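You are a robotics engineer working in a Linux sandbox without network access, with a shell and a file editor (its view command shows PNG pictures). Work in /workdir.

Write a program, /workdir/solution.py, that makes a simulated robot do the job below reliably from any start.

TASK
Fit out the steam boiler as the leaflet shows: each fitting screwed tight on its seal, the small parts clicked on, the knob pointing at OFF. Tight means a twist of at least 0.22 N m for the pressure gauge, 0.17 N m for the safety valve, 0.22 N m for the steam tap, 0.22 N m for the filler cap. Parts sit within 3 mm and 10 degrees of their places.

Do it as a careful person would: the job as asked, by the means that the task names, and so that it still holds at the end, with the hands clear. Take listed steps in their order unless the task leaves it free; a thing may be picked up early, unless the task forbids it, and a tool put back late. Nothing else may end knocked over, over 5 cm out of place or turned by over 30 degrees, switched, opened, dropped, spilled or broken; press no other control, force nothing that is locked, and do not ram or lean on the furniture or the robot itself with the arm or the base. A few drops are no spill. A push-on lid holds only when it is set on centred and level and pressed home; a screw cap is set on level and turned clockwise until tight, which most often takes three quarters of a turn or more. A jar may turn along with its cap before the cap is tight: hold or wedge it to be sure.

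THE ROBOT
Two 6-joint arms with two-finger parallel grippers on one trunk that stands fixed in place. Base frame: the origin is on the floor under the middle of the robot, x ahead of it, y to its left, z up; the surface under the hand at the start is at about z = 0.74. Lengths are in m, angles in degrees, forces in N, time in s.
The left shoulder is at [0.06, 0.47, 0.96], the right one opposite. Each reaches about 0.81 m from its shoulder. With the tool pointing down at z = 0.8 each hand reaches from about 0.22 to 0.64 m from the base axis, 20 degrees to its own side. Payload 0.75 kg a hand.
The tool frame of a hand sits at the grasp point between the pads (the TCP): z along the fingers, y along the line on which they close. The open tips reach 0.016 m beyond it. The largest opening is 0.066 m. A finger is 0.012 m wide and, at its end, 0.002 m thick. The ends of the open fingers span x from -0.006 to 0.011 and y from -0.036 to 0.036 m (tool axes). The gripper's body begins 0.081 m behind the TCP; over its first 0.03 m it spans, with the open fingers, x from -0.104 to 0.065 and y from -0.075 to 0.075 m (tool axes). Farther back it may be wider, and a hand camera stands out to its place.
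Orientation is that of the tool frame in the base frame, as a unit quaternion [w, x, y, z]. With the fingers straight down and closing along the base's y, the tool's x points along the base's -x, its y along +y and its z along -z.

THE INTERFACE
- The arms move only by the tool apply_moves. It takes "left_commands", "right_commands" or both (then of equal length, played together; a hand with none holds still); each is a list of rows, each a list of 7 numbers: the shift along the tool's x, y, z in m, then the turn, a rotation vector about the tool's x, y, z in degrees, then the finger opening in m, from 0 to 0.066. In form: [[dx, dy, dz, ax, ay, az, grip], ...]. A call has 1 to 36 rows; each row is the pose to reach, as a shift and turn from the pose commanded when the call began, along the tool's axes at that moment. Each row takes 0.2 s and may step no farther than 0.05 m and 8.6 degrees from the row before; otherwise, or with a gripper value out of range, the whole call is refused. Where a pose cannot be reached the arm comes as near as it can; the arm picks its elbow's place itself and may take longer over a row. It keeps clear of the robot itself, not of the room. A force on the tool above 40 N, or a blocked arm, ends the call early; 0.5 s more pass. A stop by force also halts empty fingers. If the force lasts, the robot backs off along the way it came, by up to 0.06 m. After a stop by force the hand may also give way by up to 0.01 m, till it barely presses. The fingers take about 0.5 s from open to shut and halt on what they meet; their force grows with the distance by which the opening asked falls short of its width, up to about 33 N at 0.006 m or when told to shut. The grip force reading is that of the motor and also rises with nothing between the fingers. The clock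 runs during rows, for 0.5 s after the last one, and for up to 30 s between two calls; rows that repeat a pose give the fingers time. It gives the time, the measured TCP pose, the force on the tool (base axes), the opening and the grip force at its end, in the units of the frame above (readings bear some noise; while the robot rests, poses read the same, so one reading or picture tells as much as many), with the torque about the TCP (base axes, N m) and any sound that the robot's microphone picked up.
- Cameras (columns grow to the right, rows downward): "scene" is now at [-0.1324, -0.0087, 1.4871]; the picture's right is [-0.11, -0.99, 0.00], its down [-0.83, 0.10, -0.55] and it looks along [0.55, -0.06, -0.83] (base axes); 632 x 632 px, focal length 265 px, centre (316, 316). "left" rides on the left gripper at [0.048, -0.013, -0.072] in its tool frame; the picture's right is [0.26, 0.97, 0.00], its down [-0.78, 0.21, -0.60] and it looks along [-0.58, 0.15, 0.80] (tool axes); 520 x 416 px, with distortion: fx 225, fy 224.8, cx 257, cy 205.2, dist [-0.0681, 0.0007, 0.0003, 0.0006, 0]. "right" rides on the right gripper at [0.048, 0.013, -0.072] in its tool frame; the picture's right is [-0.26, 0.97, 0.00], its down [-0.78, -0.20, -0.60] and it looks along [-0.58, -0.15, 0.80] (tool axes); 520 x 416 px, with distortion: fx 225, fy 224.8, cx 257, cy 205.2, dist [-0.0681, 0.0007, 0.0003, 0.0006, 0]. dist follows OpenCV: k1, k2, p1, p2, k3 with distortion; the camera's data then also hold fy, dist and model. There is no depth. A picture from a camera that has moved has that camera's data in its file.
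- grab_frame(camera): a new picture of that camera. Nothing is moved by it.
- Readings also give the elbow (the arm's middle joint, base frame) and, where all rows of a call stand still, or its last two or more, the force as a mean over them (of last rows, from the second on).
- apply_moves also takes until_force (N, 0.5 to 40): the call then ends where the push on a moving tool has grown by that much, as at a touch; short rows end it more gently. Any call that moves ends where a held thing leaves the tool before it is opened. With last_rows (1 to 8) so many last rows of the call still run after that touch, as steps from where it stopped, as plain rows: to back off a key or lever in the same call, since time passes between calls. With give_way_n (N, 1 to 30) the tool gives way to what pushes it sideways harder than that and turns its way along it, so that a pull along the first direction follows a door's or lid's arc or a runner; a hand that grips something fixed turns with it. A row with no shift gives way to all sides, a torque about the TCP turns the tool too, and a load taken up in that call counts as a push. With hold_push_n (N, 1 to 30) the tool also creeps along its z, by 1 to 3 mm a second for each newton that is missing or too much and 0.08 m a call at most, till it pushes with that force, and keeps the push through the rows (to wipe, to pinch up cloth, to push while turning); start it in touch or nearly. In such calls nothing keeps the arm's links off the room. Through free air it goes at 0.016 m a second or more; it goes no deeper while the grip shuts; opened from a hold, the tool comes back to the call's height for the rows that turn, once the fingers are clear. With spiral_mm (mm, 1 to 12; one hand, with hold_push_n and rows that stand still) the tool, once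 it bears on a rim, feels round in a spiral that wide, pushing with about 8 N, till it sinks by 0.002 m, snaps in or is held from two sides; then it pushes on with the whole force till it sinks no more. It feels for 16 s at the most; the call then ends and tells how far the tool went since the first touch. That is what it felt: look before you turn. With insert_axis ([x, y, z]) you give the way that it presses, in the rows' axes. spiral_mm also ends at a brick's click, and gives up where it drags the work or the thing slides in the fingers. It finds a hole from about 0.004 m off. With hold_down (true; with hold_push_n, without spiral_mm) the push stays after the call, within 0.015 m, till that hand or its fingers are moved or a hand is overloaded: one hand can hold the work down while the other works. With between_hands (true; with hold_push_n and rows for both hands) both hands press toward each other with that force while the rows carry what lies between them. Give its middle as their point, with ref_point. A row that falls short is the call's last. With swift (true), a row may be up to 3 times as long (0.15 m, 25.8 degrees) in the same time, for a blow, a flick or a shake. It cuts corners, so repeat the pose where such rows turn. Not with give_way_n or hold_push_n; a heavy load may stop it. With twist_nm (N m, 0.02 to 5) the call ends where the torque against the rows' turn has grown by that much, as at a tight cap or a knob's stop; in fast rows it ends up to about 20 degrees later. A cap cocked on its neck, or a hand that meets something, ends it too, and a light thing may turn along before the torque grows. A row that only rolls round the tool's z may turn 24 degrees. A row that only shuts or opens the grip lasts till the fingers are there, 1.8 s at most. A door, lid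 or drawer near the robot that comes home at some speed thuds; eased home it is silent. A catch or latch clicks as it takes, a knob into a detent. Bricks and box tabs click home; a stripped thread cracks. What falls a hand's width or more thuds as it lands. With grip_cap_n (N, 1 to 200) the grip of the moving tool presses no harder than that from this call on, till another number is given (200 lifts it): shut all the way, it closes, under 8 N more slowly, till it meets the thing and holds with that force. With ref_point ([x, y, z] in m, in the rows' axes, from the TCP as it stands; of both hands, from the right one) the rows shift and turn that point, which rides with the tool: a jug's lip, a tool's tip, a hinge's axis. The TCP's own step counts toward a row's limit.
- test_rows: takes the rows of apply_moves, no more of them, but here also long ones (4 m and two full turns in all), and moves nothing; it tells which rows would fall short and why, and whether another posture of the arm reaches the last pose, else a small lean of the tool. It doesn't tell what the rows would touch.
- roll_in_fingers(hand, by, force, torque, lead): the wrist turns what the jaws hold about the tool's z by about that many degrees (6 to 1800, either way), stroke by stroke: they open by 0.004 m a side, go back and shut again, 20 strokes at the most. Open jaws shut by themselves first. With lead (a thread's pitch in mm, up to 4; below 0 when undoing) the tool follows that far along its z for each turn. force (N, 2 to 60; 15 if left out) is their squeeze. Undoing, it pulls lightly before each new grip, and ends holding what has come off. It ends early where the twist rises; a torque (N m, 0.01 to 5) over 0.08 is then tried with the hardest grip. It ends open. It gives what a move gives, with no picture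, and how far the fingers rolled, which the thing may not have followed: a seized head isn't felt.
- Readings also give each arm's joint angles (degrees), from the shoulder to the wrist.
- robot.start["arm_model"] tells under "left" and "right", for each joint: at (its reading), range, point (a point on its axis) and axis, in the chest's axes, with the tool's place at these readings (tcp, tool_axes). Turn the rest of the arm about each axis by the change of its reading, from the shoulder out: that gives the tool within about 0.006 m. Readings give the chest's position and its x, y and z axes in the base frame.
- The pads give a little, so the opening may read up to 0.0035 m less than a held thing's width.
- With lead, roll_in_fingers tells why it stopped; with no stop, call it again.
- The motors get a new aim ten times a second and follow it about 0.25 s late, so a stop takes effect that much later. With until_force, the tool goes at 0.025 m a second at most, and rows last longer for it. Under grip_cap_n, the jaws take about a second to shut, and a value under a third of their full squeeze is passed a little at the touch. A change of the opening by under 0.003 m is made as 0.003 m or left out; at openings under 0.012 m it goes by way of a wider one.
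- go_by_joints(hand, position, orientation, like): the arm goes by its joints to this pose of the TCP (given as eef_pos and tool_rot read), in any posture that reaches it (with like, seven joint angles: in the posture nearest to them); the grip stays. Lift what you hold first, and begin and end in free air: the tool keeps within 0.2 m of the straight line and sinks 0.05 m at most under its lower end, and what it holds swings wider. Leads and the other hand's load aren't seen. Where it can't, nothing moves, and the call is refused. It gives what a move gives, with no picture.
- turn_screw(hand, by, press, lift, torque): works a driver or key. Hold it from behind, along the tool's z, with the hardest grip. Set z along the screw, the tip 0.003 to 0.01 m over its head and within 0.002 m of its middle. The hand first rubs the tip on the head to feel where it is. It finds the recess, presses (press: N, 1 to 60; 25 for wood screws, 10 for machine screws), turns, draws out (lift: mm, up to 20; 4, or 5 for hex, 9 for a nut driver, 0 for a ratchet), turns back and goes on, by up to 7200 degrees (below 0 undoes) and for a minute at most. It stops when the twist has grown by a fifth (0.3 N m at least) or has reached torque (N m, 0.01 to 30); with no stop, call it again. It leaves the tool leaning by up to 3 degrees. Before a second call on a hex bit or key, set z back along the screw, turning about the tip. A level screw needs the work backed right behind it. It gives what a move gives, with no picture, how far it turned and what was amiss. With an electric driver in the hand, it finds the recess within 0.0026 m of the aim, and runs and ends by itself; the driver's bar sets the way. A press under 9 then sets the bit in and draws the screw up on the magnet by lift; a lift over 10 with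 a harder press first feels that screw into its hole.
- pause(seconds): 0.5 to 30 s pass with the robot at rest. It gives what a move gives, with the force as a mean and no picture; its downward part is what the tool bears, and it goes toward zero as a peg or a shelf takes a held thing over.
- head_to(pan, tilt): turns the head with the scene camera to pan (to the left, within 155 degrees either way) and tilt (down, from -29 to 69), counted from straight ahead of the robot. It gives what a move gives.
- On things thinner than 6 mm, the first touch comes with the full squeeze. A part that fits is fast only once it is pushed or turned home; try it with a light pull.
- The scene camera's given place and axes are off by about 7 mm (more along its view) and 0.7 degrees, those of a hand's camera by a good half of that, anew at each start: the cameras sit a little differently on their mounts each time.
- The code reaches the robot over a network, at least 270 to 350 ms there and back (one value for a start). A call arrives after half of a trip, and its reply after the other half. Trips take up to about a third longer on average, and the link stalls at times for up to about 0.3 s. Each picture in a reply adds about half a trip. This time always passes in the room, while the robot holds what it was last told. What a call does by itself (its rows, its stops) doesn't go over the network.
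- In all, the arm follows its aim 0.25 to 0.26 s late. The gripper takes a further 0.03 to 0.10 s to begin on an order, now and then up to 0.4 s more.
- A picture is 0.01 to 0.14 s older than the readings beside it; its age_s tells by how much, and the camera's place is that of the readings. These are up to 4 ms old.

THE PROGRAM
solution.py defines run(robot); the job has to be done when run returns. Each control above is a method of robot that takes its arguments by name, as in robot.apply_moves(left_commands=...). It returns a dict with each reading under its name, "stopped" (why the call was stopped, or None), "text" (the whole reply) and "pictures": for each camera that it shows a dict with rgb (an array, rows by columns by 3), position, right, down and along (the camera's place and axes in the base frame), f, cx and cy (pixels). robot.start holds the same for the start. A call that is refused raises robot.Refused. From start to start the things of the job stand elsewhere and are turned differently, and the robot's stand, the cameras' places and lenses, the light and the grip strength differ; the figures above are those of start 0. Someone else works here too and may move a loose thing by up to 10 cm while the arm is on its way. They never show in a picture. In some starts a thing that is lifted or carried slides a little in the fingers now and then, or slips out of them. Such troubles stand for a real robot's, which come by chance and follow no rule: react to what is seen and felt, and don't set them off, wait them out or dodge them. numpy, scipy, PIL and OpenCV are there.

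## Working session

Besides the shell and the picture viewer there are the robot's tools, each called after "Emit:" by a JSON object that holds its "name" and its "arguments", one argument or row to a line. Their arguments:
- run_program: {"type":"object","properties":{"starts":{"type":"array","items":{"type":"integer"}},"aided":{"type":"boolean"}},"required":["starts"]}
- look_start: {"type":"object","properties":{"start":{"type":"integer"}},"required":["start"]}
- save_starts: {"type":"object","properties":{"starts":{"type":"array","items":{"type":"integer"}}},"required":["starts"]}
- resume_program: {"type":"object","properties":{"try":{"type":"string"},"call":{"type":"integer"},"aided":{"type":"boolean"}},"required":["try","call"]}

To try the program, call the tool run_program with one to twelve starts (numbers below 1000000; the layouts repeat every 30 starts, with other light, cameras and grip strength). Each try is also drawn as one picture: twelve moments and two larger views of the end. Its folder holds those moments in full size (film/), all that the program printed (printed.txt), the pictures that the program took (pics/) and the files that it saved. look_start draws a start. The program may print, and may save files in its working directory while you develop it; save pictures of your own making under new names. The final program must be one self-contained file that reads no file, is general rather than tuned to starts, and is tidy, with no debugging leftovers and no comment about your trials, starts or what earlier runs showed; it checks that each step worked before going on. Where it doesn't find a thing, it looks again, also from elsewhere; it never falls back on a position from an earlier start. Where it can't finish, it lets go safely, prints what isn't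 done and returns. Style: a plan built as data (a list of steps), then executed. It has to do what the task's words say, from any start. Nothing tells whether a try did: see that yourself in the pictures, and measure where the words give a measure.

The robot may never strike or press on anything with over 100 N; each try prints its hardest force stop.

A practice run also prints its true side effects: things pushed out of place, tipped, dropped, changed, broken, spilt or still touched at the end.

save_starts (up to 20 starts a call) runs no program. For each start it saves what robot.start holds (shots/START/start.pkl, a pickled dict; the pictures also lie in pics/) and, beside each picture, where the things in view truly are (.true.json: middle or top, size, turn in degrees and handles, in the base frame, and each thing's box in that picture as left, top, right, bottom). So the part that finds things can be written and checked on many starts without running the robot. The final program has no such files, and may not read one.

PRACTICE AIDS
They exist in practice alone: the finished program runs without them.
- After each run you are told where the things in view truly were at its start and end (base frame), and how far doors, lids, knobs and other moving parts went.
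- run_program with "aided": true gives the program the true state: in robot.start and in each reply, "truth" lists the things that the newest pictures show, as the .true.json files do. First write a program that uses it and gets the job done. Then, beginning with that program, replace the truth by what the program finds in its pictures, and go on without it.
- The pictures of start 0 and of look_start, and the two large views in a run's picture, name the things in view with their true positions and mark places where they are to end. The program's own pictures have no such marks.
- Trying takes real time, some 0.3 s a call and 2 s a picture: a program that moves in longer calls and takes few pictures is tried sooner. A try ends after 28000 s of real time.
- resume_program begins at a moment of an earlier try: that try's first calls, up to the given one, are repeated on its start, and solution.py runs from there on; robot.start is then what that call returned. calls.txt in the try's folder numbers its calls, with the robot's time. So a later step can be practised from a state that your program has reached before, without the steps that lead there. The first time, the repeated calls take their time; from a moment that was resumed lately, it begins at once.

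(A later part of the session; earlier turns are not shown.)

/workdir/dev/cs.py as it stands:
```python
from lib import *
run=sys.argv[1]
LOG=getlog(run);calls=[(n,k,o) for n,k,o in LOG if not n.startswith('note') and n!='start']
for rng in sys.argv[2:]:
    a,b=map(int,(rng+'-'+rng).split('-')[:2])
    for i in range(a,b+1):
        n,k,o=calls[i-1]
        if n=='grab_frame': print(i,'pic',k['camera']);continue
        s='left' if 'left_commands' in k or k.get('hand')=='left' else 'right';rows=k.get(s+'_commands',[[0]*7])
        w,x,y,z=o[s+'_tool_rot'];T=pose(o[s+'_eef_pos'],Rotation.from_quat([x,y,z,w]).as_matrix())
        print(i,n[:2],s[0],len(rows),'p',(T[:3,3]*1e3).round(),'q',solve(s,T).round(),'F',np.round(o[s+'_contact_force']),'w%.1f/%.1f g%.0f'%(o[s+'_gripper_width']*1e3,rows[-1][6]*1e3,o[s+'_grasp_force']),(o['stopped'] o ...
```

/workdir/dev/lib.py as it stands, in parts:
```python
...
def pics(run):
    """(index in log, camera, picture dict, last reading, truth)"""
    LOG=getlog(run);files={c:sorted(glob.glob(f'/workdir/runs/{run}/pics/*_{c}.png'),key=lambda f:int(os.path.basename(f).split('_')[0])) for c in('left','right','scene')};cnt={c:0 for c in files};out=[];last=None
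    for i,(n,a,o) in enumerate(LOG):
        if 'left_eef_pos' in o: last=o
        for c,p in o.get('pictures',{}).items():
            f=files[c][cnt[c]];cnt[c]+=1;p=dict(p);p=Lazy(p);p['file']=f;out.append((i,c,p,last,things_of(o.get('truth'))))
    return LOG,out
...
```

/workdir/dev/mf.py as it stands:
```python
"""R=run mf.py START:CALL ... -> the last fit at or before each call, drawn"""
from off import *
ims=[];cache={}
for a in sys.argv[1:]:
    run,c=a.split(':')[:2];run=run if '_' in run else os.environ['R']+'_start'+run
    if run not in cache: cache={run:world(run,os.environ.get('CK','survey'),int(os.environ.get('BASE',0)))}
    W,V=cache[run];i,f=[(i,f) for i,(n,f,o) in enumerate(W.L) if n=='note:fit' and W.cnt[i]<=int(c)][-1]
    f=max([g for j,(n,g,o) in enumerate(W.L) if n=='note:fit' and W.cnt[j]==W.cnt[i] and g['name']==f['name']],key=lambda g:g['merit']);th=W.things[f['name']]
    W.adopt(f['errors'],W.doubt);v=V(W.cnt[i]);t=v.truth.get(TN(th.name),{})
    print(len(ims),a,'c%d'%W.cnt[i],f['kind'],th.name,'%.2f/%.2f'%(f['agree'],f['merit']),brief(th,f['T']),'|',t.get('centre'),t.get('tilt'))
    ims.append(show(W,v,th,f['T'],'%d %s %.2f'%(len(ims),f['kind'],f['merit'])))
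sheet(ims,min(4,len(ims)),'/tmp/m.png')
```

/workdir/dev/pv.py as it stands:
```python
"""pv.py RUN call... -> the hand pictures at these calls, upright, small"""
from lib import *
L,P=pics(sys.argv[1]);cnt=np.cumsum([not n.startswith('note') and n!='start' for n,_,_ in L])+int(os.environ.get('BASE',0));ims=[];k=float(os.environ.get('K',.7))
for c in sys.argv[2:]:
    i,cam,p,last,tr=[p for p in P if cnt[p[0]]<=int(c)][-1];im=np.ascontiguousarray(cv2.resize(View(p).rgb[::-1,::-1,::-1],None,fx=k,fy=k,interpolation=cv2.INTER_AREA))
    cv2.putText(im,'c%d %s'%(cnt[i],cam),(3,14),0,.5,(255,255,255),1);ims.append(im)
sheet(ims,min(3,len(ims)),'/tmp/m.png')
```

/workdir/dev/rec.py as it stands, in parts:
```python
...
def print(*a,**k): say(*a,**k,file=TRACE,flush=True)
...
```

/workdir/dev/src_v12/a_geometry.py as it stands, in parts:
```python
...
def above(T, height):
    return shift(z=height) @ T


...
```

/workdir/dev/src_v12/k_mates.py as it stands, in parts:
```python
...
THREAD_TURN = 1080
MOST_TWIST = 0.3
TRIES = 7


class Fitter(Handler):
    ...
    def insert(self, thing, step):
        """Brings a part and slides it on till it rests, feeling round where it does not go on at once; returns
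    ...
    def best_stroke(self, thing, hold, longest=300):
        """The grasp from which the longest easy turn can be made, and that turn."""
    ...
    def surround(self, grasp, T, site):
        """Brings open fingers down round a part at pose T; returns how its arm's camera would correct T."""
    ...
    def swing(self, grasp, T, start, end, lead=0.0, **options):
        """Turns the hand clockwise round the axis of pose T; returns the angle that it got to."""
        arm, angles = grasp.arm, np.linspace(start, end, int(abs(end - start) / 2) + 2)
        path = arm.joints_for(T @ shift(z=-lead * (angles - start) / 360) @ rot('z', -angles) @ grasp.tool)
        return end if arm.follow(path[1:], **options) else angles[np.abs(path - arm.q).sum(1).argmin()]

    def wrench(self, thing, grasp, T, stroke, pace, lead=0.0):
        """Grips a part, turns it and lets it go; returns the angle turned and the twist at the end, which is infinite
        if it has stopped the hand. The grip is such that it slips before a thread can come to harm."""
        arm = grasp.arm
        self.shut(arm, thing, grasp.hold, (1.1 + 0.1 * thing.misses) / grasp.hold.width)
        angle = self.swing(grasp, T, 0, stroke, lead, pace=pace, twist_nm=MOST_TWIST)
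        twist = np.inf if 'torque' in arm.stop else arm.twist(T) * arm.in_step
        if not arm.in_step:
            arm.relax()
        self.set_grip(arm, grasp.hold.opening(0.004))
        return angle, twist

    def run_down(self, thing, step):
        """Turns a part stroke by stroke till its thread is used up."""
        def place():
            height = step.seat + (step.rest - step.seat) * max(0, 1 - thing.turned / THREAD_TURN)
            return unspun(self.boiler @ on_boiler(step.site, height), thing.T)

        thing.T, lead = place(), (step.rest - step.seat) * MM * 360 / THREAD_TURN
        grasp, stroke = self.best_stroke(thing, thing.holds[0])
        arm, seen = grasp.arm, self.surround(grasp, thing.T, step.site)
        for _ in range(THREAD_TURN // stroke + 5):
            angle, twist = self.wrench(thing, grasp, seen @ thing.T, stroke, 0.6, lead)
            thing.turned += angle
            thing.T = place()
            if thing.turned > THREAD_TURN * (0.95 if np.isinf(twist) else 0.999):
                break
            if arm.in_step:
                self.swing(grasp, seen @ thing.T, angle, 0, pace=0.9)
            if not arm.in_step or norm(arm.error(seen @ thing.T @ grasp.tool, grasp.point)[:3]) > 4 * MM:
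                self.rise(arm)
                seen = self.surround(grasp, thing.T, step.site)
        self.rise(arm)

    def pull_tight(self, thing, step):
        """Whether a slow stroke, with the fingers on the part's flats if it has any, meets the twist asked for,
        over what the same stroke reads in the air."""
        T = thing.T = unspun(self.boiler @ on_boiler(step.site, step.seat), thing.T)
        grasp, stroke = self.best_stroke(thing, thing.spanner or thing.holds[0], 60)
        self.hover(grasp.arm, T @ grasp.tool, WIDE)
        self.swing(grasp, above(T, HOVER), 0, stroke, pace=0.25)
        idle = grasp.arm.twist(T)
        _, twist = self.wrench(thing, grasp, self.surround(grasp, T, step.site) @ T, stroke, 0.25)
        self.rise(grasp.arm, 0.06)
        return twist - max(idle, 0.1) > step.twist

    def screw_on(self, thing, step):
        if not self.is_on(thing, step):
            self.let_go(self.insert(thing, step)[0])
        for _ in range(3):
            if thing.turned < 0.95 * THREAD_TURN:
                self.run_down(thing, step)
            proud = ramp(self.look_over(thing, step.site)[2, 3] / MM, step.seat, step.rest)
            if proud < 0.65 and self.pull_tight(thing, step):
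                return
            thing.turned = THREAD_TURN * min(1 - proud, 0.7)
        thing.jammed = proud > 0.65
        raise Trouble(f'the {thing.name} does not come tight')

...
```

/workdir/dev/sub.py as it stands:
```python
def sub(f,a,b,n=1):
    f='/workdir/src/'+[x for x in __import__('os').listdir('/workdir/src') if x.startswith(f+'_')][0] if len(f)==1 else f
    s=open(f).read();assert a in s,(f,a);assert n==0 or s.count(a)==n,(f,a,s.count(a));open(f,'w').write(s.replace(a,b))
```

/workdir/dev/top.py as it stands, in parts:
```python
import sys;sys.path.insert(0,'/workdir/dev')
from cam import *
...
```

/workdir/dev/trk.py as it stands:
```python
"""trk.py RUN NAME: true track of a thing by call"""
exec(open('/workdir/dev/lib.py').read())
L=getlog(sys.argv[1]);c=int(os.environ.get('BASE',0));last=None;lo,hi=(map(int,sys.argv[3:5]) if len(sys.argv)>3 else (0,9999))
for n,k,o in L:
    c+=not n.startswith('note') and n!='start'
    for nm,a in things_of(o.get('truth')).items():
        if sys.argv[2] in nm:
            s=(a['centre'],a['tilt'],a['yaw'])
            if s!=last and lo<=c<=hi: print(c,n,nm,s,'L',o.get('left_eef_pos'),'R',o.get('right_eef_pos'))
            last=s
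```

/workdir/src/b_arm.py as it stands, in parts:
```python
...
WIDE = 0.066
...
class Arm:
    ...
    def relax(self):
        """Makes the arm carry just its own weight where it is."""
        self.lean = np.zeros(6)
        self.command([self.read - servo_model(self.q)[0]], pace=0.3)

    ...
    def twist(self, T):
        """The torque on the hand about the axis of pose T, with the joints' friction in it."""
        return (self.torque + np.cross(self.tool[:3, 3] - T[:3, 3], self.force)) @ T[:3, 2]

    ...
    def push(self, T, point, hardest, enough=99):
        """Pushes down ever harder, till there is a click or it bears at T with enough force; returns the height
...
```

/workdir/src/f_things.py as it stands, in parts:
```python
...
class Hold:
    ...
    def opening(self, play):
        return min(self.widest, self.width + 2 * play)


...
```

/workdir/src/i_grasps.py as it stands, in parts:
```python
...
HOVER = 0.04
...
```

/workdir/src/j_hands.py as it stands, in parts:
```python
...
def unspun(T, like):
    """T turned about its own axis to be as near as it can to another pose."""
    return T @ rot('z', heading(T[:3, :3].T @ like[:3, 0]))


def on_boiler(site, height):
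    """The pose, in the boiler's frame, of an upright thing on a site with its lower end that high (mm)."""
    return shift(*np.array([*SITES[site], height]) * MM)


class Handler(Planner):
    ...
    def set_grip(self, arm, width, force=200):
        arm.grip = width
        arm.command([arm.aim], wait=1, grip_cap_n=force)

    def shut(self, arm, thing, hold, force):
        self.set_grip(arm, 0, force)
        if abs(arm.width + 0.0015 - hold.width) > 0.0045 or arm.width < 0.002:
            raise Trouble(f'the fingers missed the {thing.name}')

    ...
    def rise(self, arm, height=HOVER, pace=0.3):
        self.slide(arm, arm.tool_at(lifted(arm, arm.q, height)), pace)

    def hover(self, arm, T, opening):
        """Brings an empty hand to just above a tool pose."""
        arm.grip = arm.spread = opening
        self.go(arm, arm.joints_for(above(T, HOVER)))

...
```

```bash
cd /workdir/dev; cat > /tmp/e.py <<'E'
import sys;sys.path.insert(0,'/workdir/dev')
from sub import sub
s=open('/workdir/src/k_mates.py').read()
a=s.index('    def wrench(');b=s.index('    def run_down(')
s=s[:a]+'''    def clamp(self, thing, grasp):
        """Grips a part for turning, no harder than lets it slip before a thread can come to harm."""
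        self.shut(grasp.arm, thing, grasp.hold, (1.1 + 0.1 * thing.misses) / grasp.hold.width)

    def unclamp(self, grasp):
        if not grasp.arm.in_step:
            grasp.arm.relax()
        self.set_grip(grasp.arm, grasp.hold.opening(0.004))

    def wrench(self, thing, grasp, T, stroke, pace, lead=0.0):
        """Grips a part, turns it and lets it go; returns the angle turned, and whether the twist stopped the hand."""
        self.clamp(thing, grasp)
        angle = self.swing(grasp, T, 0, stroke, lead, pace=pace, twist_nm=MOST_TWIST)
        stopped = 'torque' in grasp.arm.stop
        self.unclamp(grasp)
        return angle, stopped

    def twists(self, grasp, T, stroke):
        """Makes a stroke in short turns, and yields the twist read after each; it is infinite if it stops the hand."""
        for angle in range(0, stroke, NIP):
            self.swing(grasp, T, angle, angle + NIP, pace=0.25, twist_nm=MOST_TWIST)
            yield np.inf if 'torque' in grasp.arm.stop else grasp.arm.twist(T)

'''+s[b:]
a=s.index('    def pull_tight(');b=s.index('    def screw_on(')
s=s[:a]+'''    def pull_tight(self, thing, step):
        """Whether a slow stroke, with the fingers on the part's flats if it has any, meets the twist asked for,
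        over what the same stroke reads in the air."""
        T = thing.T = unspun(self.boiler @ on_boiler(step.site, step.seat), thing.T)
        grasp, stroke = self.best_stroke(thing, thing.spanner or thing.holds[0], 45)
        self.hover(grasp.arm, T @ grasp.tool, WIDE)
        idle = np.clip(list(self.twists(grasp, above(T, HOVER), stroke)), 0.05, 0.5)
        T = self.surround(grasp, T, step.site) @ T
        self.clamp(thing, grasp)
        tight = any(twist - friction > 1.25 * step.twist for twist, friction in zip(self.twists(grasp, T, stroke), idle))
        self.unclamp(grasp)
        self.rise(grasp.arm, 0.06)
        return tight

'''+s[b:]
open('/workdir/src/k_mates.py','w').write(s)
sub('k',"""            angle, twist = self.wrench(thing, grasp, seen @ thing.T, stroke, 0.6, lead)""","""            angle, stopped = self.wrench(thing, grasp, seen @ thing.T, stroke, 0.6, lead)""")
sub('k',"(0.95 if np.isinf(twist) else 0.999)","(0.95 if stopped else 0.999)")
sub('k',"MOST_TWIST = 0.3\n","MOST_TWIST = 0.3\nNIP = 8\n")
E
python3 /tmp/e.py; cat sec.sh; ./sec.sh 090_start94 'blue seal' | cut -c1-140 | head -40;  ./sec.sh 090_start100 'green seal' | cut -c1-140 | head -24
```

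```text
#!/bin/bash
# sec.sh RUN_startNN 'part'
awk -v p="== $2" 'index($0,"==")==1{on=index($0,p)==1} on' /workdir/runs/$1/trace.txt | grep -v '^  turn' | cut -c1-${3:-190}
== blue seal t1705 c1008
 take blue seal c1008 left hold 0 lean 15 [0.523, 0.352, 0.764] y-61.0 t0
   unseen c1024 w21.1 [-0.05, -0.06, -0.06, -0.06, 0.02, 0.02, 0.05, 0.06] [0.522, 0.352, 0.761] y-64.0 t74
blue seal, try 1: the blue seal is not where it was
  set c1036 [352. 263. 742.] t0 [0.522, 0.352, 0.761] y-64.0 t74
 take blue seal c1043 left hold 2 lean 7 [0.522, 0.352, 0.761] y-64.0 t74
  held c1057 w3.6 g19 [0.91] [  0.2   0.2   0.8 -20.1  -0.    0.1] [0.523, 0.356, 0.81] y-18.0 t94
  set c1069 [347. 261. 742.] t0 [0.349, 0.26, 0.742] y45.0 t0
 take blue seal c1069 left hold 1 lean 7 [0.349, 0.26, 0.742] y45.0 t0
  held c1094 w20.3 g3 [0.82, 0.92, 0.98, 0.87] [-1.3  0.3  2.8 -0.2  2.7  0. ] [0.35, 0.259, 0.792] y47.0 t0
   sight c1109 [ 0.2 -0.3  4.5 -0.4  0.2] [0.83, 0.97, 1.04, 0.94] [0.546, 0.153, 0.872] y178.0 t0
  sink c1113 n4 [ 0.5  0.6 -0.5 -0.2  0.5] w20.3 F16 [0.547, 0.154, 0.866] y178.0 t0 
  seat c1117 [ 1.7 -0.7 17. ] tilt 55.6 head -95 [0.548, 0.154, 0.861] y-164.0 t56
blue seal, try 2: the blue seal is not on its stud
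 take blue seal c1127 left hold 2 lean 16 [0.548, 0.154, 0.861] y-164.0 t56
blue seal, try 3: the left arm was stopped: stopped in row 2 (left hand): the held thing left the tool; the commanded pose is now the measur
  shove blue seal c1151 t1956 [551. 153. 856.] tilt 89 [0.552, 0.153, 0.856] y-94.0 t90 3.1 left tips way 90 h120
  sink c1166 n8 [ 0.4  0.  -0.2  0.1  1.2] w0.0 F10 [0.552, 0.153, 0.856] y-94.0 t90 
   creep c1173 [ 2. -1.  0.] [-4, -2, 1, 2, 1, 3, 0] F28
  shove blue seal c1186 t2012 [650. 174. 747.] tilt 71 [0.65, 0.173, 0.751] y151.0 t90 4.5 left tips way 75 h14
!! 1205 stopped in row 2 (left hand): the force on the tool passed its limit at 40 N (the readings
  sink c1205 n11 [ 3.9  0.9  4.8 -1.5 -1.5] w0.0 F29 [0.65, 0.173, 0.751] y151.0 t90 ['stopped in row 2 (left hand): the force on the too']
   creep c1211 [ 2. -0. -0.] [5, 4, -1, -1, -2, 0] F17
  shove blue seal c1224 t2071 [655. 185. 751.] tilt 29 [0.657, 0.185, 0.742] y-141.0 t180 5.3 left tips way 60 h14
  sink c1247 n15 [ 0.1  0.2 -2.1 -0.6  0.9] w0.0 F20 [0.657, 0.185, 0.742] y-141.0 t180 
   creep c1253 [ 0. -2.  1.] [-3, -2, -2, -1, 0, 1] F23
 take blue seal c1271 left hold 0 lean 52 [0.657, 0.185, 0.742] y-141.0 t180
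blue seal, try 4: something is in the way of the left hand
FAILED blue seal
== green seal t1869 c1078
 pry green seal c1078 [0.534, 0.454, 0.764] y-60.0 t0 [0.521, 0.406, 0.754] y-60.0 t0
  pried c1106 (array([538., 450., 764.]), 65) [0.541, 0.448, 0.763] y-89.0 t65 [0.521, 0.406, 0.754] y-60.0 t0
 take green seal c1106 left hold 2 lean 8 [0.541, 0.448, 0.763] y-89.0 t65
  held c1121 w3.6 g15 [0.33, 0.89] [ -0.8   0.2   0.2 -16.4   0.1  -0.5] [0.538, 0.45, 0.812] y-112.0 t81
  set c1130 [367. 269. 741.] t0 [0.37, 0.266, 0.742] y-155.0 t0
 take green seal c1130 left hold 0 lean 37 [0.37, 0.266, 0.742] y-155.0 t0
  held c1145 w4.0 g17 [0.92] [ 1.1  0.1 -1.1 -0.  -0.5  0. ] [0.37, 0.266, 0.791] y-161.0 t1
   sight c1158 [-0.2  0.3  3.3  0.2 -0.5] [1.0] [0.494, -0.044, 0.869] y-114.0 t0
  sink c1161 n3 [ 0.3 -0.4 -0.2  0.4 -0.4] w4.0 F24 [0.495, -0.045, 0.864] y-114.0 t0 
  seat c1165 [-0.2 -0.5 10.3] tilt 15.7 head -3 [0.495, -0.045, 0.853] y-109.0 t17
  push c1195 n16 left -1.8 click 0 l lean 38 [-1.5 -0.4] [0.494, -0.045, 0.848] y-108.0 t1
!! 1196 stopped in row 5 (left hand): the force on the tool passed its limit at 60 N (the readings
green seal, try 1: the left arm was stopped: stopped in row 5 (left hand): the force on the tool passed its limit at 60 N (the readings are 
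!! 1198 stopped in row 11 (left hand): the force on the tool passed its limit at 64 N (the reading
!! 1201 stopped in row 11 (left hand): the force on the tool passed its limit at 62 N (the reading
green seal, try 2: the left arm was stopped: stopped in row 11 (left hand): the force on the tool passed its limit at 62 N (the readings are
!! 1203 stopped in row 11 (left hand): the force on the tool passed its limit at 64 N (the reading
!! 1208 stopped in row 3 (left hand): the force on the tool passed its limit at 48 N (the readings
!! 1209 stopped in row 4 (left hand): the force on the tool passed its limit at 51 N (the readings
!! 1210 stopped in row 4 (left hand): the force on the tool passed its limit at 51 N (the readings
!! 1211 stopped in row 5 (left hand): the force on the tool passed its limit at 67 N (the readings
!! 1212 stopped in row 5 (left hand): the force on the tool passed its limit at 54 N (the readings
green seal, try 3: the left arm was stopped: stopped in row 5 (left hand): the force on the tool passed its limit at 54 N (the readings are 
```

```bash
cd /workdir/dev; python3 cs.py 090_start100 1188-1218 | cut -c1-130; grep -n -A12 'green seal, try 3' ../runs/090_start100/trace.txt | cut -c1-140; python3 pv.py 090_start100 1175 1216 1220
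```

```text
1188 ap l 2 p [495. -43. 872.] q [-48.  48.  58. -11.  36.  21.] F [ 3. -1.  5.] w21.8/22.2 g0 
1189 ap l 1 p [494. -43. 868.] q [-48.  48.  59. -11.  36.  21.] F [ 3. -2.  6.] w21.8/22.2 g0 
1190 ap l 1 p [495. -43. 867.] q [-48.  48.  59. -11.  35.  21.] F [ 6. -6. 10.] w21.8/22.2 g0 
1191 ap l 2 p [495. -43. 865.] q [-48.  48.  60. -12.  34.  22.] F [ 9. -8. 14.] w22.1/22.2 g0 
1192 ap l 2 p [495. -43. 865.] q [-48.  48.  60. -12.  34.  22.] F [-9. 11. 12.] w22.1/22.2 g0 
1193 ap l 2 p [495. -43. 865.] q [-48.  48.  60. -11.  34.  22.] F [ 9. -4. 20.] w22.1/22.2 g1 
1194 ap l 2 p [495. -43. 865.] q [-48.  48.  60. -11.  34.  21.] F [-6. 12. 21.] w22.1/22.2 g1 
1195 ap l 5 p [495. -43. 866.] q [-48.  48.  60. -11.  34.  21.] F [-13.  12.  -1.] w22.4/22.2 g1 
1196 ap l 5 p [495. -43. 868.] q [-48.  49.  57.  -9.  38.  20.] F [  9. -10.  -3.] w22.1/22.2 g1 in row 5 (left hand): the force 
1197 ap l 1 p [495. -43. 868.] q [-48.  49.  57.  -9.  38.  20.] F [ 10. -11.  -2.] w22.1/22.2 g1 
1198 ap l 11 p [495. -43. 868.] q [-48.  50.  55.  -8.  40.  19.] F [ 15. -17.   3.] w22.1/22.2 g1 in row 11 (left hand): the forc
1199 ap l 1 p [495. -43. 868.] q [-48.  50.  55.  -8.  40.  19.] F [ 15. -16.   2.] w22.1/22.2 g1 
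1200 ap l 2 p [495. -43. 868.] q [-48.  50.  55.  -8.  40.  19.] F [ 16. -17.   3.] w22.1/22.2 g1 
1201 ap l 11 p [495. -44. 868.] q [-48.  51.  53.  -7.  43.  18.] F [ 10. -12.  -0.] w22.1/22.2 g1 in row 11 (left hand): the forc
1202 ap l 1 p [495. -44. 868.] q [-48.  51.  53.  -7.  43.  18.] F [ 11. -13.  -0.] w22.1/22.2 g1 
1203 ap l 11 p [495. -44. 869.] q [-48.  52.  50.  -6.  46.  17.] F [ 7. -7. -3.] w22.1/22.2 g1 in row 11 (left hand): the force o
1204 ap l 1 p [495. -44. 869.] q [-48.  52.  50.  -6.  46.  17.] F [-4.  4. -5.] w22.1/22.2 g0 
1205 ap l 2 p [495. -44. 869.] q [-48.  52.  50.  -6.  46.  17.] F [-4.  4. -5.] w22.1/22.2 g0 
1206 ap l 11 p [494. -44. 870.] q [-49.  53.  47.  -6.  50.  16.] F [  0.  -4. -40.] w21.8/22.2 g0 
1207 go l 1 p [495. -44. 869.] q [-49.  53.  47.  -5.  50.  16.] F [ -4.   4. -10.] w21.8/0.0 g1 
1208 ap l 3 p [495. -44. 869.] q [-49.  53.  46.  -5.  50.  16.] F [ 12. -14.   1.] w21.8/22.2 g0 in row 3 (left hand): the force 
1209 ap l 5 p [495. -44. 869.] q [-48.  54.  45.  -6.  51.  16.] F [ 14. -14.   5.] w21.8/22.2 g0 in row 4 (left hand): the force 
1210 ap l 5 p [495. -44. 869.] q [-49.  54.  45.  -5.  52.  15.] F [-0.  0. -2.] w21.8/22.2 g0 in row 4 (left hand): the force on 
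1211 ap l 5 p [495. -44. 869.] q [-49.  54.  44.  -5.  52.  15.] F [ 13. -13.   5.] w21.8/22.2 g0 in row 5 (left hand): the force 
1212 ap l 5 p [495. -44. 884.] q [-49.  53.  44.  -5.  53.  15.] F [ 3. -2.  5.] w21.8/22.2 g0 in row 5 (left hand): the force on 
1213 ap l 1 p [495. -44. 883.] q [-49.  53.  44.  -5.  53.  15.] F [ 2. -4.  6.] w21.8/22.2 g0 
1214 ap l 11 p [494. -44. 908.] q [-49.  53.  39.  -5.  59.  14.] F [-4.  5. -6.] w21.8/22.2 g0 
1215 go l 1 p [494. -43. 909.] q [-49.  53.  39.  -4.  59.  14.] F [ 6. -7.  1.] w21.8/0.0 g0 
1216 ap l 3 p [484. -34. 986.] q [-49.  49.  31.  -4.  71.  13.] F [ 1. -1. -7.] w21.8/22.2 g0 
1217 ap l 15 p [ 305.  421. 1059.] q [-12. -21. 112.   1.  88.   3.] F [11. -3.  4.] w21.8/22.2 g0 
1218 go r 1 p [ 302. -424. 1065.] q [ 13. -22. 112.  -2.  89.  -1.] F [ 0. -1.  1.] w65.7/0.0 g0 
121:green seal, try 3: the left arm was stopped: stopped in row 5 (left hand): the force on the tool passed its limit at 54 N (the readings 
122-  push c1252 n16 left -0.2 click 0 r lean 23 [-0.7 -0.6] [0.495, -0.044, 0.847] y-122.0 t0
123-  seat c1255 [0.1 1.1 4. ] tilt 1.7 head -11 [0.495, -0.044, 0.847] y-122.0 t0
124-ck green_seal 1255
125-== red seal t2153 c1255
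126- take red seal c1255 left hold 0 lean 22 [0.501, 0.368, 0.764] y-55.0 t0
127-  held c1275 w26.1 g10 [0.96, 1.09, 1.09, 1.09] [ 1.5  0.  -0.2 -0.2  0.2 -0.1] [0.498, 0.37, 0.81] y-55.0 t1
128-   sight c1289 [-0.7  0.7  5.4  0.4  0.4] [0.92, 1.06, 1.06, 1.06] [0.494, 0.056, 0.869] y125.0 t1
129-  sink c1303 n4 [-0.  -0.8  0.3  0.3  0.3] w26.1 F13 [0.495, 0.054, 0.863] y125.0 t1 
130-  seat c1307 [ 0.2 -0.9 20.9] tilt 0.8 head -60 [0.495, 0.054, 0.863] y125.0 t1
131-  push c1332 n15 left -0.7 click 0 l lean 23 [ 0.  -0.4] [0.495, 0.056, 0.847] y126.0 t0
132-  seat c1335 [-0.7  0.5  5.1] tilt 0.8 head -55 [0.495, 0.056, 0.847] y126.0 t0
133-ck red_seal 1335
```

View /tmp/m.png

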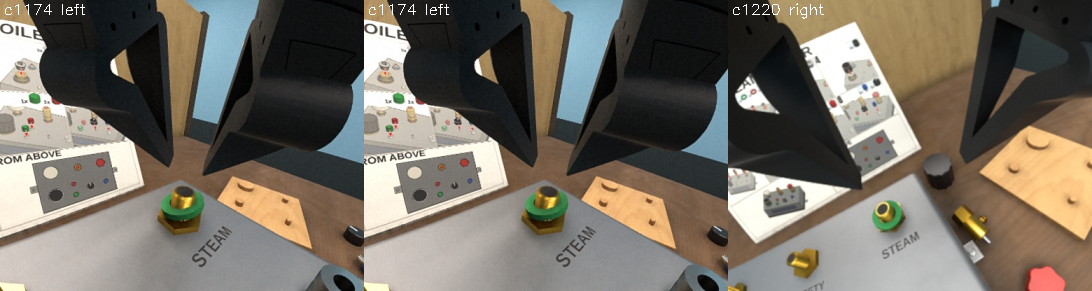

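```bash
cd /workdir/dev; cat > /tmp/e.py <<'E'
import sys;sys.path.insert(0,'/workdir/dev')
from sub import sub
sub('k',"""        left = arm.push(target, grasp.point, **forces)
        self.rise(arm)
""","""        left = arm.push(target, grasp.point, **forces)
        self.set_grip(arm, hold.opening(0.005))
        self.rise(arm, pace=0.15)
""")
sub('j',"""                arm.held = None
                self.set_grip(arm, arm.spread)
                self.rise(arm, pace=0.12)
""","""                arm.held = None
                self.set_grip(arm, min(arm.spread + 0.01, WIDE))
                self.rise(arm, pace=0.12)
""")
E
python3 /tmp/e.py; ./sec.sh 090_start100 'ready pressure gauge' 130 | grep -v creep | head -50; ./sec.sh 090_start102 'ready strainer' 130 | grep -v 'creep\|sink\|!!' | tail -22;  ./sec.sh 090_start102 'strainer' 130 | grep -v 'creep\|sink' | head -40
```

```text
== ready pressure gauge t135 c57
 take safety valve c60 right hold 2 lean 46 [0.572, -0.233, 0.752] y31.0 t90
  held c80 w26.4 g27 [0.45] [-0.  -0.  -0.6 -0.8  0.1  0.2] [0.568, -0.235, 0.783] y32.0 t90
  shove pressure gauge c80 t215 [590.  15. 763.] tilt 0 [0.592, 0.012, 0.762] y-103.0 t0 4.2 right rake way 60 h15
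  sink c88 n3 [ 2.5  1.7 40.1  1.2 -0.2] w24.1 F8 [0.592, 0.012, 0.762] y-103.0 t0 
  shove pressure gauge c120 t277 [596.  33. 763.] tilt 0 [0.599, 0.031, 0.762] y-100.0 t0 4.0 right rake way 60 h14
  sink c141 n13 [-1.1 -1.3 -0.7  0.2  0.8] w23.8 F25 [0.599, 0.031, 0.762] y-100.0 t0 
  shove pressure gauge c162 t343 [602.  55. 760.] tilt 63 [0.604, 0.055, 0.76] y-99.0 t63 4.4 right rake way 45 h15
  sink c184 n16 [ 1.1  0.5  1.9 -0.7 -0.5] w23.8 F6 [0.604, 0.055, 0.76] y-99.0 t63 
  set c225 [ 339. -433.  753.] t89 [0.349, -0.441, 0.753] y166.0 t90
 take safety valve c226 right hold 0 lean 8 [0.349, -0.441, 0.753] y177.0 t90
  held c237 w23.8 g27 [0.8] [  0.2  -0.    0.1 -12.9  -0.   -2.5] [0.347, -0.44, 0.79] y-149.0 t91
  set c249 [ 339. -435.  754.] t90 [0.338, -0.436, 0.752] y95.0 t90
 take safety valve c249 right hold 2 lean 45 [0.338, -0.436, 0.752] y95.0 t90
  held c265 w27.7 g27 [0.64] [ 2.  -0.  -2.5  3.1  0.1 -0.6] [0.34, -0.44, 0.785] y120.0 t92
  shove pressure gauge c265 t523 [611.  62. 757.] tilt 55 [0.612, 0.058, 0.76] y-86.0 t63 3.2 right rake way 90 h11
  sink c291 n20 [-1.5  0.3 -0.9  2.4  3.7] w27.7 F18 [0.612, 0.058, 0.76] y-86.0 t63 
  shove pressure gauge c323 t601 [603.  84. 764.] tilt 89 [0.605, 0.083, 0.765] y161.0 t91 5.3 left tips way 90 h31
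  sink c338 n9 [ 1.7 -0.4 10.5 -1.8  0.1] w0.0 F16 [0.605, 0.083, 0.765] y161.0 t91 
  shove pressure gauge c357 t652 [631. 148. 760.] tilt 86 [0.609, 0.108, 0.76] y-121.0 t65 5.5 left tips way 90 h13
  sink c380 n17 [ 0.8 -0.7 13.7  0.4  0.5] w0.0 F27 [0.606, 0.109, 0.76] y-103.0 t63 
  shove pressure gauge c408 t722 [583. 129. 758.] tilt 58 [0.588, 0.127, 0.76] y-71.0 t65 6.2 left tips way -60 h16
  sink c430 n16 [ 0.9 -0.2  0.3  0.5  1.7] w0.0 F6 [0.588, 0.127, 0.76] y-71.0 t65 
!! 460 stopped in row 4 (left hand): the force on the tool passed its limit at 40 N (the readings
  set c477 [ 340. -433.  753.] t89 [0.348, -0.429, 0.753] y-34.0 t90
 take safety valve c478 right hold 0 lean 6 [0.348, -0.429, 0.753] y-34.0 t90
  held c490 w23.8 g27 [0.74] [ 0.   0.  -0.2  2.4 -0.3  0. ] [0.342, -0.43, 0.79] y-16.0 t91
  set c502 [292.   2. 753.] t89 [0.292, 0.002, 0.752] y-124.0 t90
 take safety valve c502 left hold 0 lean 2 [0.292, 0.002, 0.752] y-124.0 t90
  held c515 w23.8 g27 [0.71] [ 0.1 -0.1 -2.3 -1.8  0.4  0.5] [0.292, 0.003, 0.791] y-116.0 t90
  set c525 [327. 432. 751.] t89 [0.328, 0.426, 0.753] y60.0 t89
 take safety valve c525 left hold 2 lean 54 [0.328, 0.426, 0.753] y60.0 t89
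  held c536 w27.4 g27 [0.63] [ 2.4 -0.1  1.7  0.4  4.   1.8] [0.323, 0.425, 0.79] y37.0 t89
  shove pressure gauge c536 t940 [607. 116. 759.] tilt 62 [0.606, 0.117, 0.76] y-42.0 t66 2.7 left rake way 75 h12
  sink c558 n16 [-1.7  0.5 -2.2 -0.1  1. ] w27.4 F30 [0.606, 0.117, 0.76] y-42.0 t66 
  set c594 [328. 433. 753.] t89 [0.328, 0.426, 0.753] y60.0 t89
 take pressure gauge c596 left hold 0 lean 43 [0.602, 0.139, 0.76] y-70.0 t63
  held c607 w48.8 g27 [0.7] [ 0.2 -0.1  1.  -1.4  1.  -0.6] [0.6, 0.139, 0.793] y-75.0 t62
pressure gauge, try 1: the left arm was stopped: stopped in row 5 (left hand): the held thing left the tool; the commanded pose is
 take red lens c622 left hold 0 lean 37 [0.597, 0.179, 0.748] y93.0 t0
  held c633 w15.8 g27 [0.84] [-0.2  0.3 -0.5 -0.3  3.3 -0.3] [0.594, 0.179, 0.783] y93.0 t0
  set c643 [425. 288. 747.] t0 [0.429, 0.286, 0.748] y16.0 t0
 take safety valve c647 left hold 2 lean 54 [0.328, 0.426, 0.753] y60.0 t89
  held c658 w27.7 g27 [0.62] [ 0.5  0.  -0.1  1.1  2.1  0.7] [0.328, 0.426, 0.79] y25.0 t90
  shove pressure gauge c658 t1151 [566.  51. 763.] tilt 180 [0.569, 0.051, 0.762] y56.0 t180 5.5 left rake way 75 h14
  sink c678 n14 [-0.8  0.8 -2.4  0.3 -0. ] w27.7 F28 [0.569, 0.051, 0.762] y56.0 t180 
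  shove pressure gauge c700 t1209 [568.  75. 764.] tilt 180 [0.573, 0.075, 0.762] y62.0 t180 4.9 left rake way 75 h16
  sink c726 n21 [-1.5  1.3 -4.2  0.7  1.9] w27.4 F25 [0.573, 0.075, 0.762] y62.0 t180 
  shove pressure gauge c749 t1272 [578. 104. 763.] tilt 180 [0.58, 0.102, 0.762] y68.0 t180 4.0 left rake way 75 h14
  sink c768 n12 [-0.4 -0.1  0.1  0.5  0.3] w27.4 F33 [0.58, 0.102, 0.762] y68.0 t180 
== ready strainer t119 c52
 take safety valve c54 right hold 2 lean 49 [0.292, -0.462, 0.753] y103.0 t89
  held c65 w27.0 g33 [0.46] [ 0.7 -0.   0.7  5.   4.2 -3.4] [0.289, -0.463, 0.792] y79.0 t89
  shove strainer c65 t176 [577.  -4. 759.] tilt 0 [0.581, -0.01, 0.759] y-166.0 t0 3.4 right rake way 60 h15
  shove strainer c102 t238 [584.  14. 759.] tilt 0 [0.59, 0.008, 0.759] y-159.0 t0 2.9 right rake way 75 h11
  set c166 [ 339. -408.  753.] t89 [0.332, -0.418, 0.752] y-180.0 t90
 take strainer c167 left hold 1 lean 60 [0.6, 0.032, 0.759] y-163.0 t0
strainer, try 1: the fingers missed the strainer
ck ready_strainer 188
== strainer t1052 c613
  shove strainer c613 t1052 [595.  36. 758.] tilt 0 [0.6, 0.032, 0.759] y-162.0 t0 4.3 left tips way 45 h20
!! 627 stopped in row 2 (left hand): the force on the tool passed its limit at 40 N (the readings
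!! 631 stopped in row 2 (left hand): the force on the tool passed its limit at 40 N (the readings
!! 634 stopped in row 2 (left hand): the force on the tool passed its limit at 40 N (the readings
!! 640 stopped in row 2 (left hand): the force on the tool passed its limit at 40 N (the readings
!! 642 stopped in row 2 (left hand): the force on the tool passed its limit at 40 N (the readings
!! 643 stopped in row 2 (left hand): the force on the tool passed its limit at 40 N (the readings
!! 645 stopped in row 2 (left hand): the force on the tool passed its limit at 40 N (the readings
!! 650 stopped in row 2 (left hand): the force on the tool passed its limit at 40 N (the readings
!! 653 stopped in row 2 (left hand): the force on the tool passed its limit at 40 N (the readings
  shove strainer c654 t1110 [610.  46. 759.] tilt 1 [0.612, 0.04, 0.759] y-164.0 t0 2.8 left tips way -30 h13
!! 656 stopped in row 6 (left hand): the force on the tool passed its limit at 40 N (the readings
!! 657 stopped in row 5 (left hand): the force on the tool passed its limit at 40 N (the readings
!! 658 stopped in row 5 (left hand): the force on the tool passed its limit at 40 N (the readings
!! 659 stopped in row 8 (left hand): the force on the tool passed its limit at 40 N (the readings
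!! 660 stopped in row 5 (left hand): the force on the tool passed its limit at 40 N (the readings
strainer, try 1: the left arm was stopped: stopped in row 5 (left hand): the force on the tool passed its limit at 40 N (the readi
  shove strainer c671 t1143 [606.  46. 759.] tilt 0 [0.612, 0.04, 0.759] y-164.0 t0 4.4 left tips way 75 h20
!! 688 stopped in row 2 (left hand): the force on the tool passed its limit at 40 N (the readings
!! 692 stopped in row 2 (left hand): the force on the tool passed its limit at 40 N (the readings
 take strainer c719 left hold 1 lean 30 [0.621, 0.066, 0.759] y-166.0 t0
!! 729 stopped in row 2 (left hand): the force on the tool passed its limit at 40 N (the readings
!! 730 stopped in row 2 (left hand): the force on the tool passed its limit at 40 N (the readings
!! 734 stopped in row 2 (left hand): the force on the tool passed its limit at 40 N (the readings
!! 737 stopped in row 2 (left hand): the force on the tool passed its limit at 40 N (the readings
!! 738 stopped in row 2 (left hand): the force on the tool passed its limit at 40 N (the readings
strainer, try 2: something is in the way of the left hand
  shove strainer c748 t1252 [615.  73. 757.] tilt 1 [0.621, 0.066, 0.759] y-166.0 t0 2.5 left tips way 75 h18
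 take strainer c780 left hold 0 lean 37 [0.637, 0.089, 0.759] y-167.0 t0
strainer, try 3: the strainer is not where it was
 take strainer c793 left hold 1 lean 30 [0.637, 0.089, 0.759] y-167.0 t0
strainer, try 4: the strainer is not where it was
FAILED strainer
```

```bash
cd /workdir/dev; ./sec.sh 090_start100 'ready pressure gauge' 130 | grep -v 'creep\|sink' | tail -18; python3 cs.py 090_start100 605-609 | cut -c1-150; python3 trk.py 090_start100 'pressure gauge' 605 612 | cut -c1-100; ./sec.sh 090_start108 'strainer' 130 | head -12;  R=090 python3 mf.py 102:172 102:784 102:797 108:$(./sec.sh 090_start108 strainer | awk '/take/{print substr($3,2)+5;exit}')
```

```text
 take red lens c622 left hold 0 lean 37 [0.597, 0.179, 0.748] y93.0 t0
  held c633 w15.8 g27 [0.84] [-0.2  0.3 -0.5 -0.3  3.3 -0.3] [0.594, 0.179, 0.783] y93.0 t0
  set c643 [425. 288. 747.] t0 [0.429, 0.286, 0.748] y16.0 t0
 take safety valve c647 left hold 2 lean 54 [0.328, 0.426, 0.753] y60.0 t89
  held c658 w27.7 g27 [0.62] [ 0.5  0.  -0.1  1.1  2.1  0.7] [0.328, 0.426, 0.79] y25.0 t90
  shove pressure gauge c658 t1151 [566.  51. 763.] tilt 180 [0.569, 0.051, 0.762] y56.0 t180 5.5 left rake way 75 h14
  shove pressure gauge c700 t1209 [568.  75. 764.] tilt 180 [0.573, 0.075, 0.762] y62.0 t180 4.9 left rake way 75 h16
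  shove pressure gauge c749 t1272 [578. 104. 763.] tilt 180 [0.58, 0.102, 0.762] y68.0 t180 4.0 left rake way 75 h14
  shove pressure gauge c787 t1325 [585. 129. 763.] tilt 180 [0.587, 0.127, 0.762] y64.0 t180 2.8 left rake way 75 h14
  shove pressure gauge c827 t1392 [600. 150. 763.] tilt 180 [0.603, 0.148, 0.762] y56.0 t180 2.2 left rake way 90 h12
  set c881 [327. 432. 753.] t89 [0.324, 0.424, 0.753] y139.0 t90
 take pressure gauge c882 left hold 0 lean 45 [0.6, 0.182, 0.762] y58.0 t180
  held c894 w48.5 g28 [0.69] [-1.1  0.1 -0.  -0.6 -2.1 -0.3] [0.595, 0.183, 0.793] y59.0 t179
  set c904 [397. 527. 764.] t89 [0.396, 0.549, 0.765] y-177.0 t91
 take pressure gauge c904 left hold 0 lean 51 [0.396, 0.549, 0.765] y-177.0 t91
pressure gauge, try 2: the pressure gauge is not where it was
pressure gauge, try 3: the pressure gauge is nowhere to be seen
FAILED ready pressure gauge
605 ap l 2 p [601. 157. 774.] q [-17.  64.  52. -55.  61.  54.] F [ 4. -1.  5.] w48.8/0.0 g27 
606 ap l 12 p [599. 159. 807.] q [-17.  59.  54. -53.  63.  51.] F [ 26.  -8. -11.] w48.8/0.0 g27 
607 pic left
608 ap l 20 p [578. 172. 897.] q [-17.  48.  57. -45.  71.  31.] F [ 9. -2.  1.] w0.0/0.0 g22 in row 5 (left hand): the held thing left the tool; the 
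609 ap l 1 p [578. 172. 897.] q [-17.  48.  57. -45.  71.  31.] F [ 9. -2.  1.] w0.0/0.0 g21 
605 apply_moves pressure gauge ([0.602, 0.137, 0.76], 63, -76.0) L [0.601, 0.1567, 0.774] R [0.3034,
606 apply_moves pressure gauge ([0.6, 0.139, 0.793], 63, -75.0) L [0.5988, 0.1587, 0.8071] R [0.3034
607 grab_frame pressure gauge ([0.6, 0.139, 0.793], 62, -75.0) L None R None
608 apply_moves pressure gauge ([0.569, 0.051, 0.762], 180, 56.0) L [0.5777, 0.1724, 0.8974] R [0.30
== strainer t1350 c781
 take strainer c781 left hold 0 lean 22 [0.569, 0.416, 0.759] y15.0 t0
strainer, try 1: the fingers missed the strainer
 take strainer c802 left hold 0 lean 22 [0.568, 0.415, 0.759] y15.0 t0
strainer, try 2: the fingers missed the strainer
 take strainer c822 left hold 0 lean 22 [0.568, 0.415, 0.759] y15.0 t0
  held c838 w2.9 g29 [0.56] [-1.5  0.1 -2.  -1.7  2.2 -4. ] [0.567, 0.415, 0.797] y1.0 t0
   sight c850 [ 0.1  0.4 26.2  0.6 -0.4] [0.37, 0.37] [0.452, 0.006, 0.895] y-48.0 t3
  sink c857 n2 [ 0.4 -0.3 22.1  0.3 -0.2] w2.9 F6 [0.453, 0.005, 0.891] y-47.0 t3 
  rub n3 [-1.1 -1. ]
  sink c870 n10 [0.6 0.3 0.3 0.3 1.6] w2.9 F7 [0.453, 0.005, 0.869] y-47.0 t3 
  seat c873 [-0.1  0.4  8.9] tilt 1.6 head 138 [0.452, 0.005, 0.868] y-44.0 t0
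0 102:172 c172 confirm strainer 0.30/0.36 [594.  38. 758.] t0 h98 | [0.6, 0.032, 0.759] 0
1 102:784 c784 confirm strainer 0.16/0.18 [633.  97. 759.] t1 h53 | [0.637, 0.089, 0.759] 0
2 102:797 c797 confirm strainer 0.20/0.22 [633.  96. 757.] t0 h-46 | [0.637, 0.089, 0.759] 0
3 108:786 c785 confirm strainer 0.75/0.98 [564. 422. 760.] t0 h-151 | [0.569, 0.416, 0.759] 0
```

View /tmp/m.png

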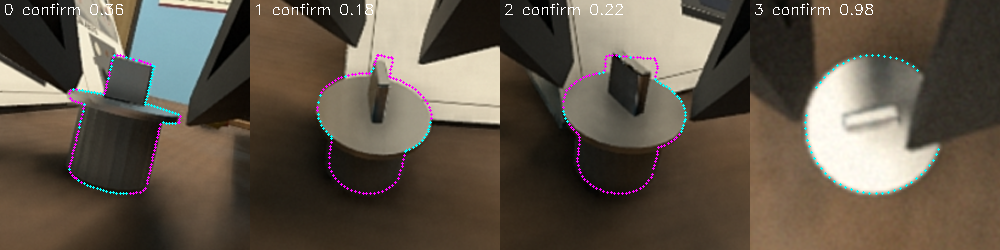

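```bash
cd /workdir/dev; python3 cs.py 090_start108 791-795 812-815| cut -c1-110; python3 cs.py 090_start102 175-180| cut -c1-110; cat ../src/d_solids.py | sed -n '/^class Shape/,$p'; cat > pl.py <<'E'
from lib import *
L,P=pics(sys.argv[1]);cnt=np.cumsum([not n.startswith('note') and n!='start' for n,_,_ in L])
print(*[int(cnt[p[0]]) for p in P if int(sys.argv[2])<=cnt[p[0]]<=int(sys.argv[3]) and p[1]!='scene'])
E
python3 pl.py 090_start100 900 935;  python3 pv.py 090_start100 $(python3 pl.py 090_start100 904 935 | cut -d' ' -f1-6)
```

```text
791 ap l 2 p [569. 424. 784.] q [  3.  46.  75. -24.  64. -67.] F [ 4. -0.  5.] w18.9/19.0 g0 
792 ap l 2 p [569. 424. 783.] q [  3.  46.  75. -24.  64. -67.] F [-5.  0.  6.] w13.0/0.0 g29 
793 ap l 2 p [569. 423. 784.] q [  3.  46.  75. -24.  64. -67.] F [14.  1. -2.] w13.0/0.0 g29 
794 ap l 2 p [569. 424. 784.] q [  3.  46.  75. -24.  64. -67.] F [-1. -1. -3.] w18.9/19.0 g0 
795 ap l 11 p [568. 423. 822.] q [  3.  42.  74. -23.  68. -69.] F [-1.  0. -9.] w18.9/19.0 g0 
812 ap l 2 p [568. 417. 786.] q [  2.  40.  86. -27.  50.  92.] F [3. 2. 5.] w13.0/0.0 g29 
813 ap l 1 p [568. 417. 786.] q [  2.  40.  86. -27.  50.  92.] F [-9. -1. -0.] w13.0/0.0 g29 
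814 ap l 2 p [568. 417. 786.] q [  2.  40.  86. -27.  50.  92.] F [ 5. -0. -0.] w18.9/19.0 g0 
815 ap l 11 p [567. 418. 824.] q [  2.  36.  85. -25.  54.  89.] F [-1. -1. -8.] w18.9/19.0 g0 
175 ap l 2 p [596.  36. 760.] q [-29.  67.  55. -78.  36. 103.] F [-17.   9.   9.] w39.0/39.0 g0 
176 ap l 2 p [595.  36. 756.] q [-30.  67.  55. -78.  36. 103.] F [-21.  12.  10.] w39.0/39.0 g0 
177 ap l 2 p [595.  35. 757.] q [-30.  67.  55. -79.  36. 103.] F [-17.  10.   9.] w32.5/0.0 g33 
178 ap l 2 p [596.  35. 758.] q [-30.  67.  55. -79.  36. 103.] F [15. -8. -7.] w32.5/0.0 g34 
179 ap l 2 p [596.  35. 758.] q [-30.  67.  55. -79.  36. 103.] F [11. -6. -6.] w39.5/39.0 g0 
180 ap l 11 p [596.  35. 796.] q [-30.  62.  57. -75.  36.  98.] F [ 22. -13. -14.] w39.5/39.0 g0 
class Shape:
    """Solids that move as one."""

    def __init__(self, *solids):
        self.solids = solids
        self.centres = np.array([solid.centre for solid in solids])
        self.radii = np.array([solid.radius for solid in solids])
        self.corners = np.vstack([solid.corners for solid in solids])
        self.centre = (self.corners.min(0) + self.corners.max(0)) / 2
        self.radius = norm(self.corners - self.centre, axis=1).max()

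    def squashed(self, across, squash):
        """This shape, which is a ring's, made that much narrower along a direction."""
        spokes = [unit(solid.rings * [1, 1, 0]) for solid in self.solids]
        return Shape(*(Solid(solid.rings + squash * out * (0.5 - (out @ across)[..., None] ** 2), solid.material)
                       for solid, out in zip(self.solids, spokes)))

    @cached_property
    def skin(self):
        """Points spread evenly over the open faces, with their normals and materials; the length
        of a normal is the point's weight, which makes small patches of a colour count for more."""
        rng, samples = np.random.default_rng(0), []
        hulls = [ConvexHull(solid.corners) for solid in self.solids]
        density = 300 / sum(hull.area for hull in hulls)
        for solid, hull in zip(self.solids, hulls):
            a, b, c = np.moveaxis(solid.corners[hull.simplices], 1, 0)
            areas = np.cumsum(norm(np.cross(b - a, c - a), axis=1)) / 2 * density
            faces = np.searchsorted(areas, np.arange(rng.random(), areas[-1]))
            points = np.einsum('nk,nkd->nd', rng.dirichlet([1, 1, 1], len(faces)), solid.corners[hull.simplices[faces]])
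            samples.append(np.c_[points, hull.equations[faces, :3], np.full(len(faces), solid.material)])
        samples = np.vstack(samples)
        outside = samples[:, :3] + 0.02 * MM * samples[:, 3:6]
        buried = np.any([(outside @ solid.normals.T < solid.offsets).all(1) for solid in self.solids], 0)
        samples = samples[~buried & (samples[:, 6] < VAGUE)]
        materials = samples[:, 6].astype(int)
        return samples[:, :3], samples[:, 3:6] / np.sqrt(np.bincount(materials)[materials, None] + 3), materials


def cast(bodies, rays):
    """Distance and material of what each ray meets first; bodies are (shape, pose in the camera's frame)."""
    distance, material = np.full(len(rays), np.inf), np.full(len(rays), NOTHING)
    for shape, T in bodies:
        near = np.flatnonzero(within_cone(apply(T, shape.centre), shape.radius, rays))
        if not len(near):
            continue
        eye, local = -T[:3, 3] @ T[:3, :3], rays[near] @ T[:3, :3]
        for solid, passes in zip(shape.solids, within_cone(shape.centres - eye, shape.radii, local)):
            if passes.any():
                t, which = solid.hit(eye, local[passes]), near[passes]
                closer = t < distance[which]
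                distance[which[closer]], material[which[closer]] = t[closer], solid.material
    return distance, material
904 906 911 913 915 917 919 921 923 925 927 929 931 933 935
```

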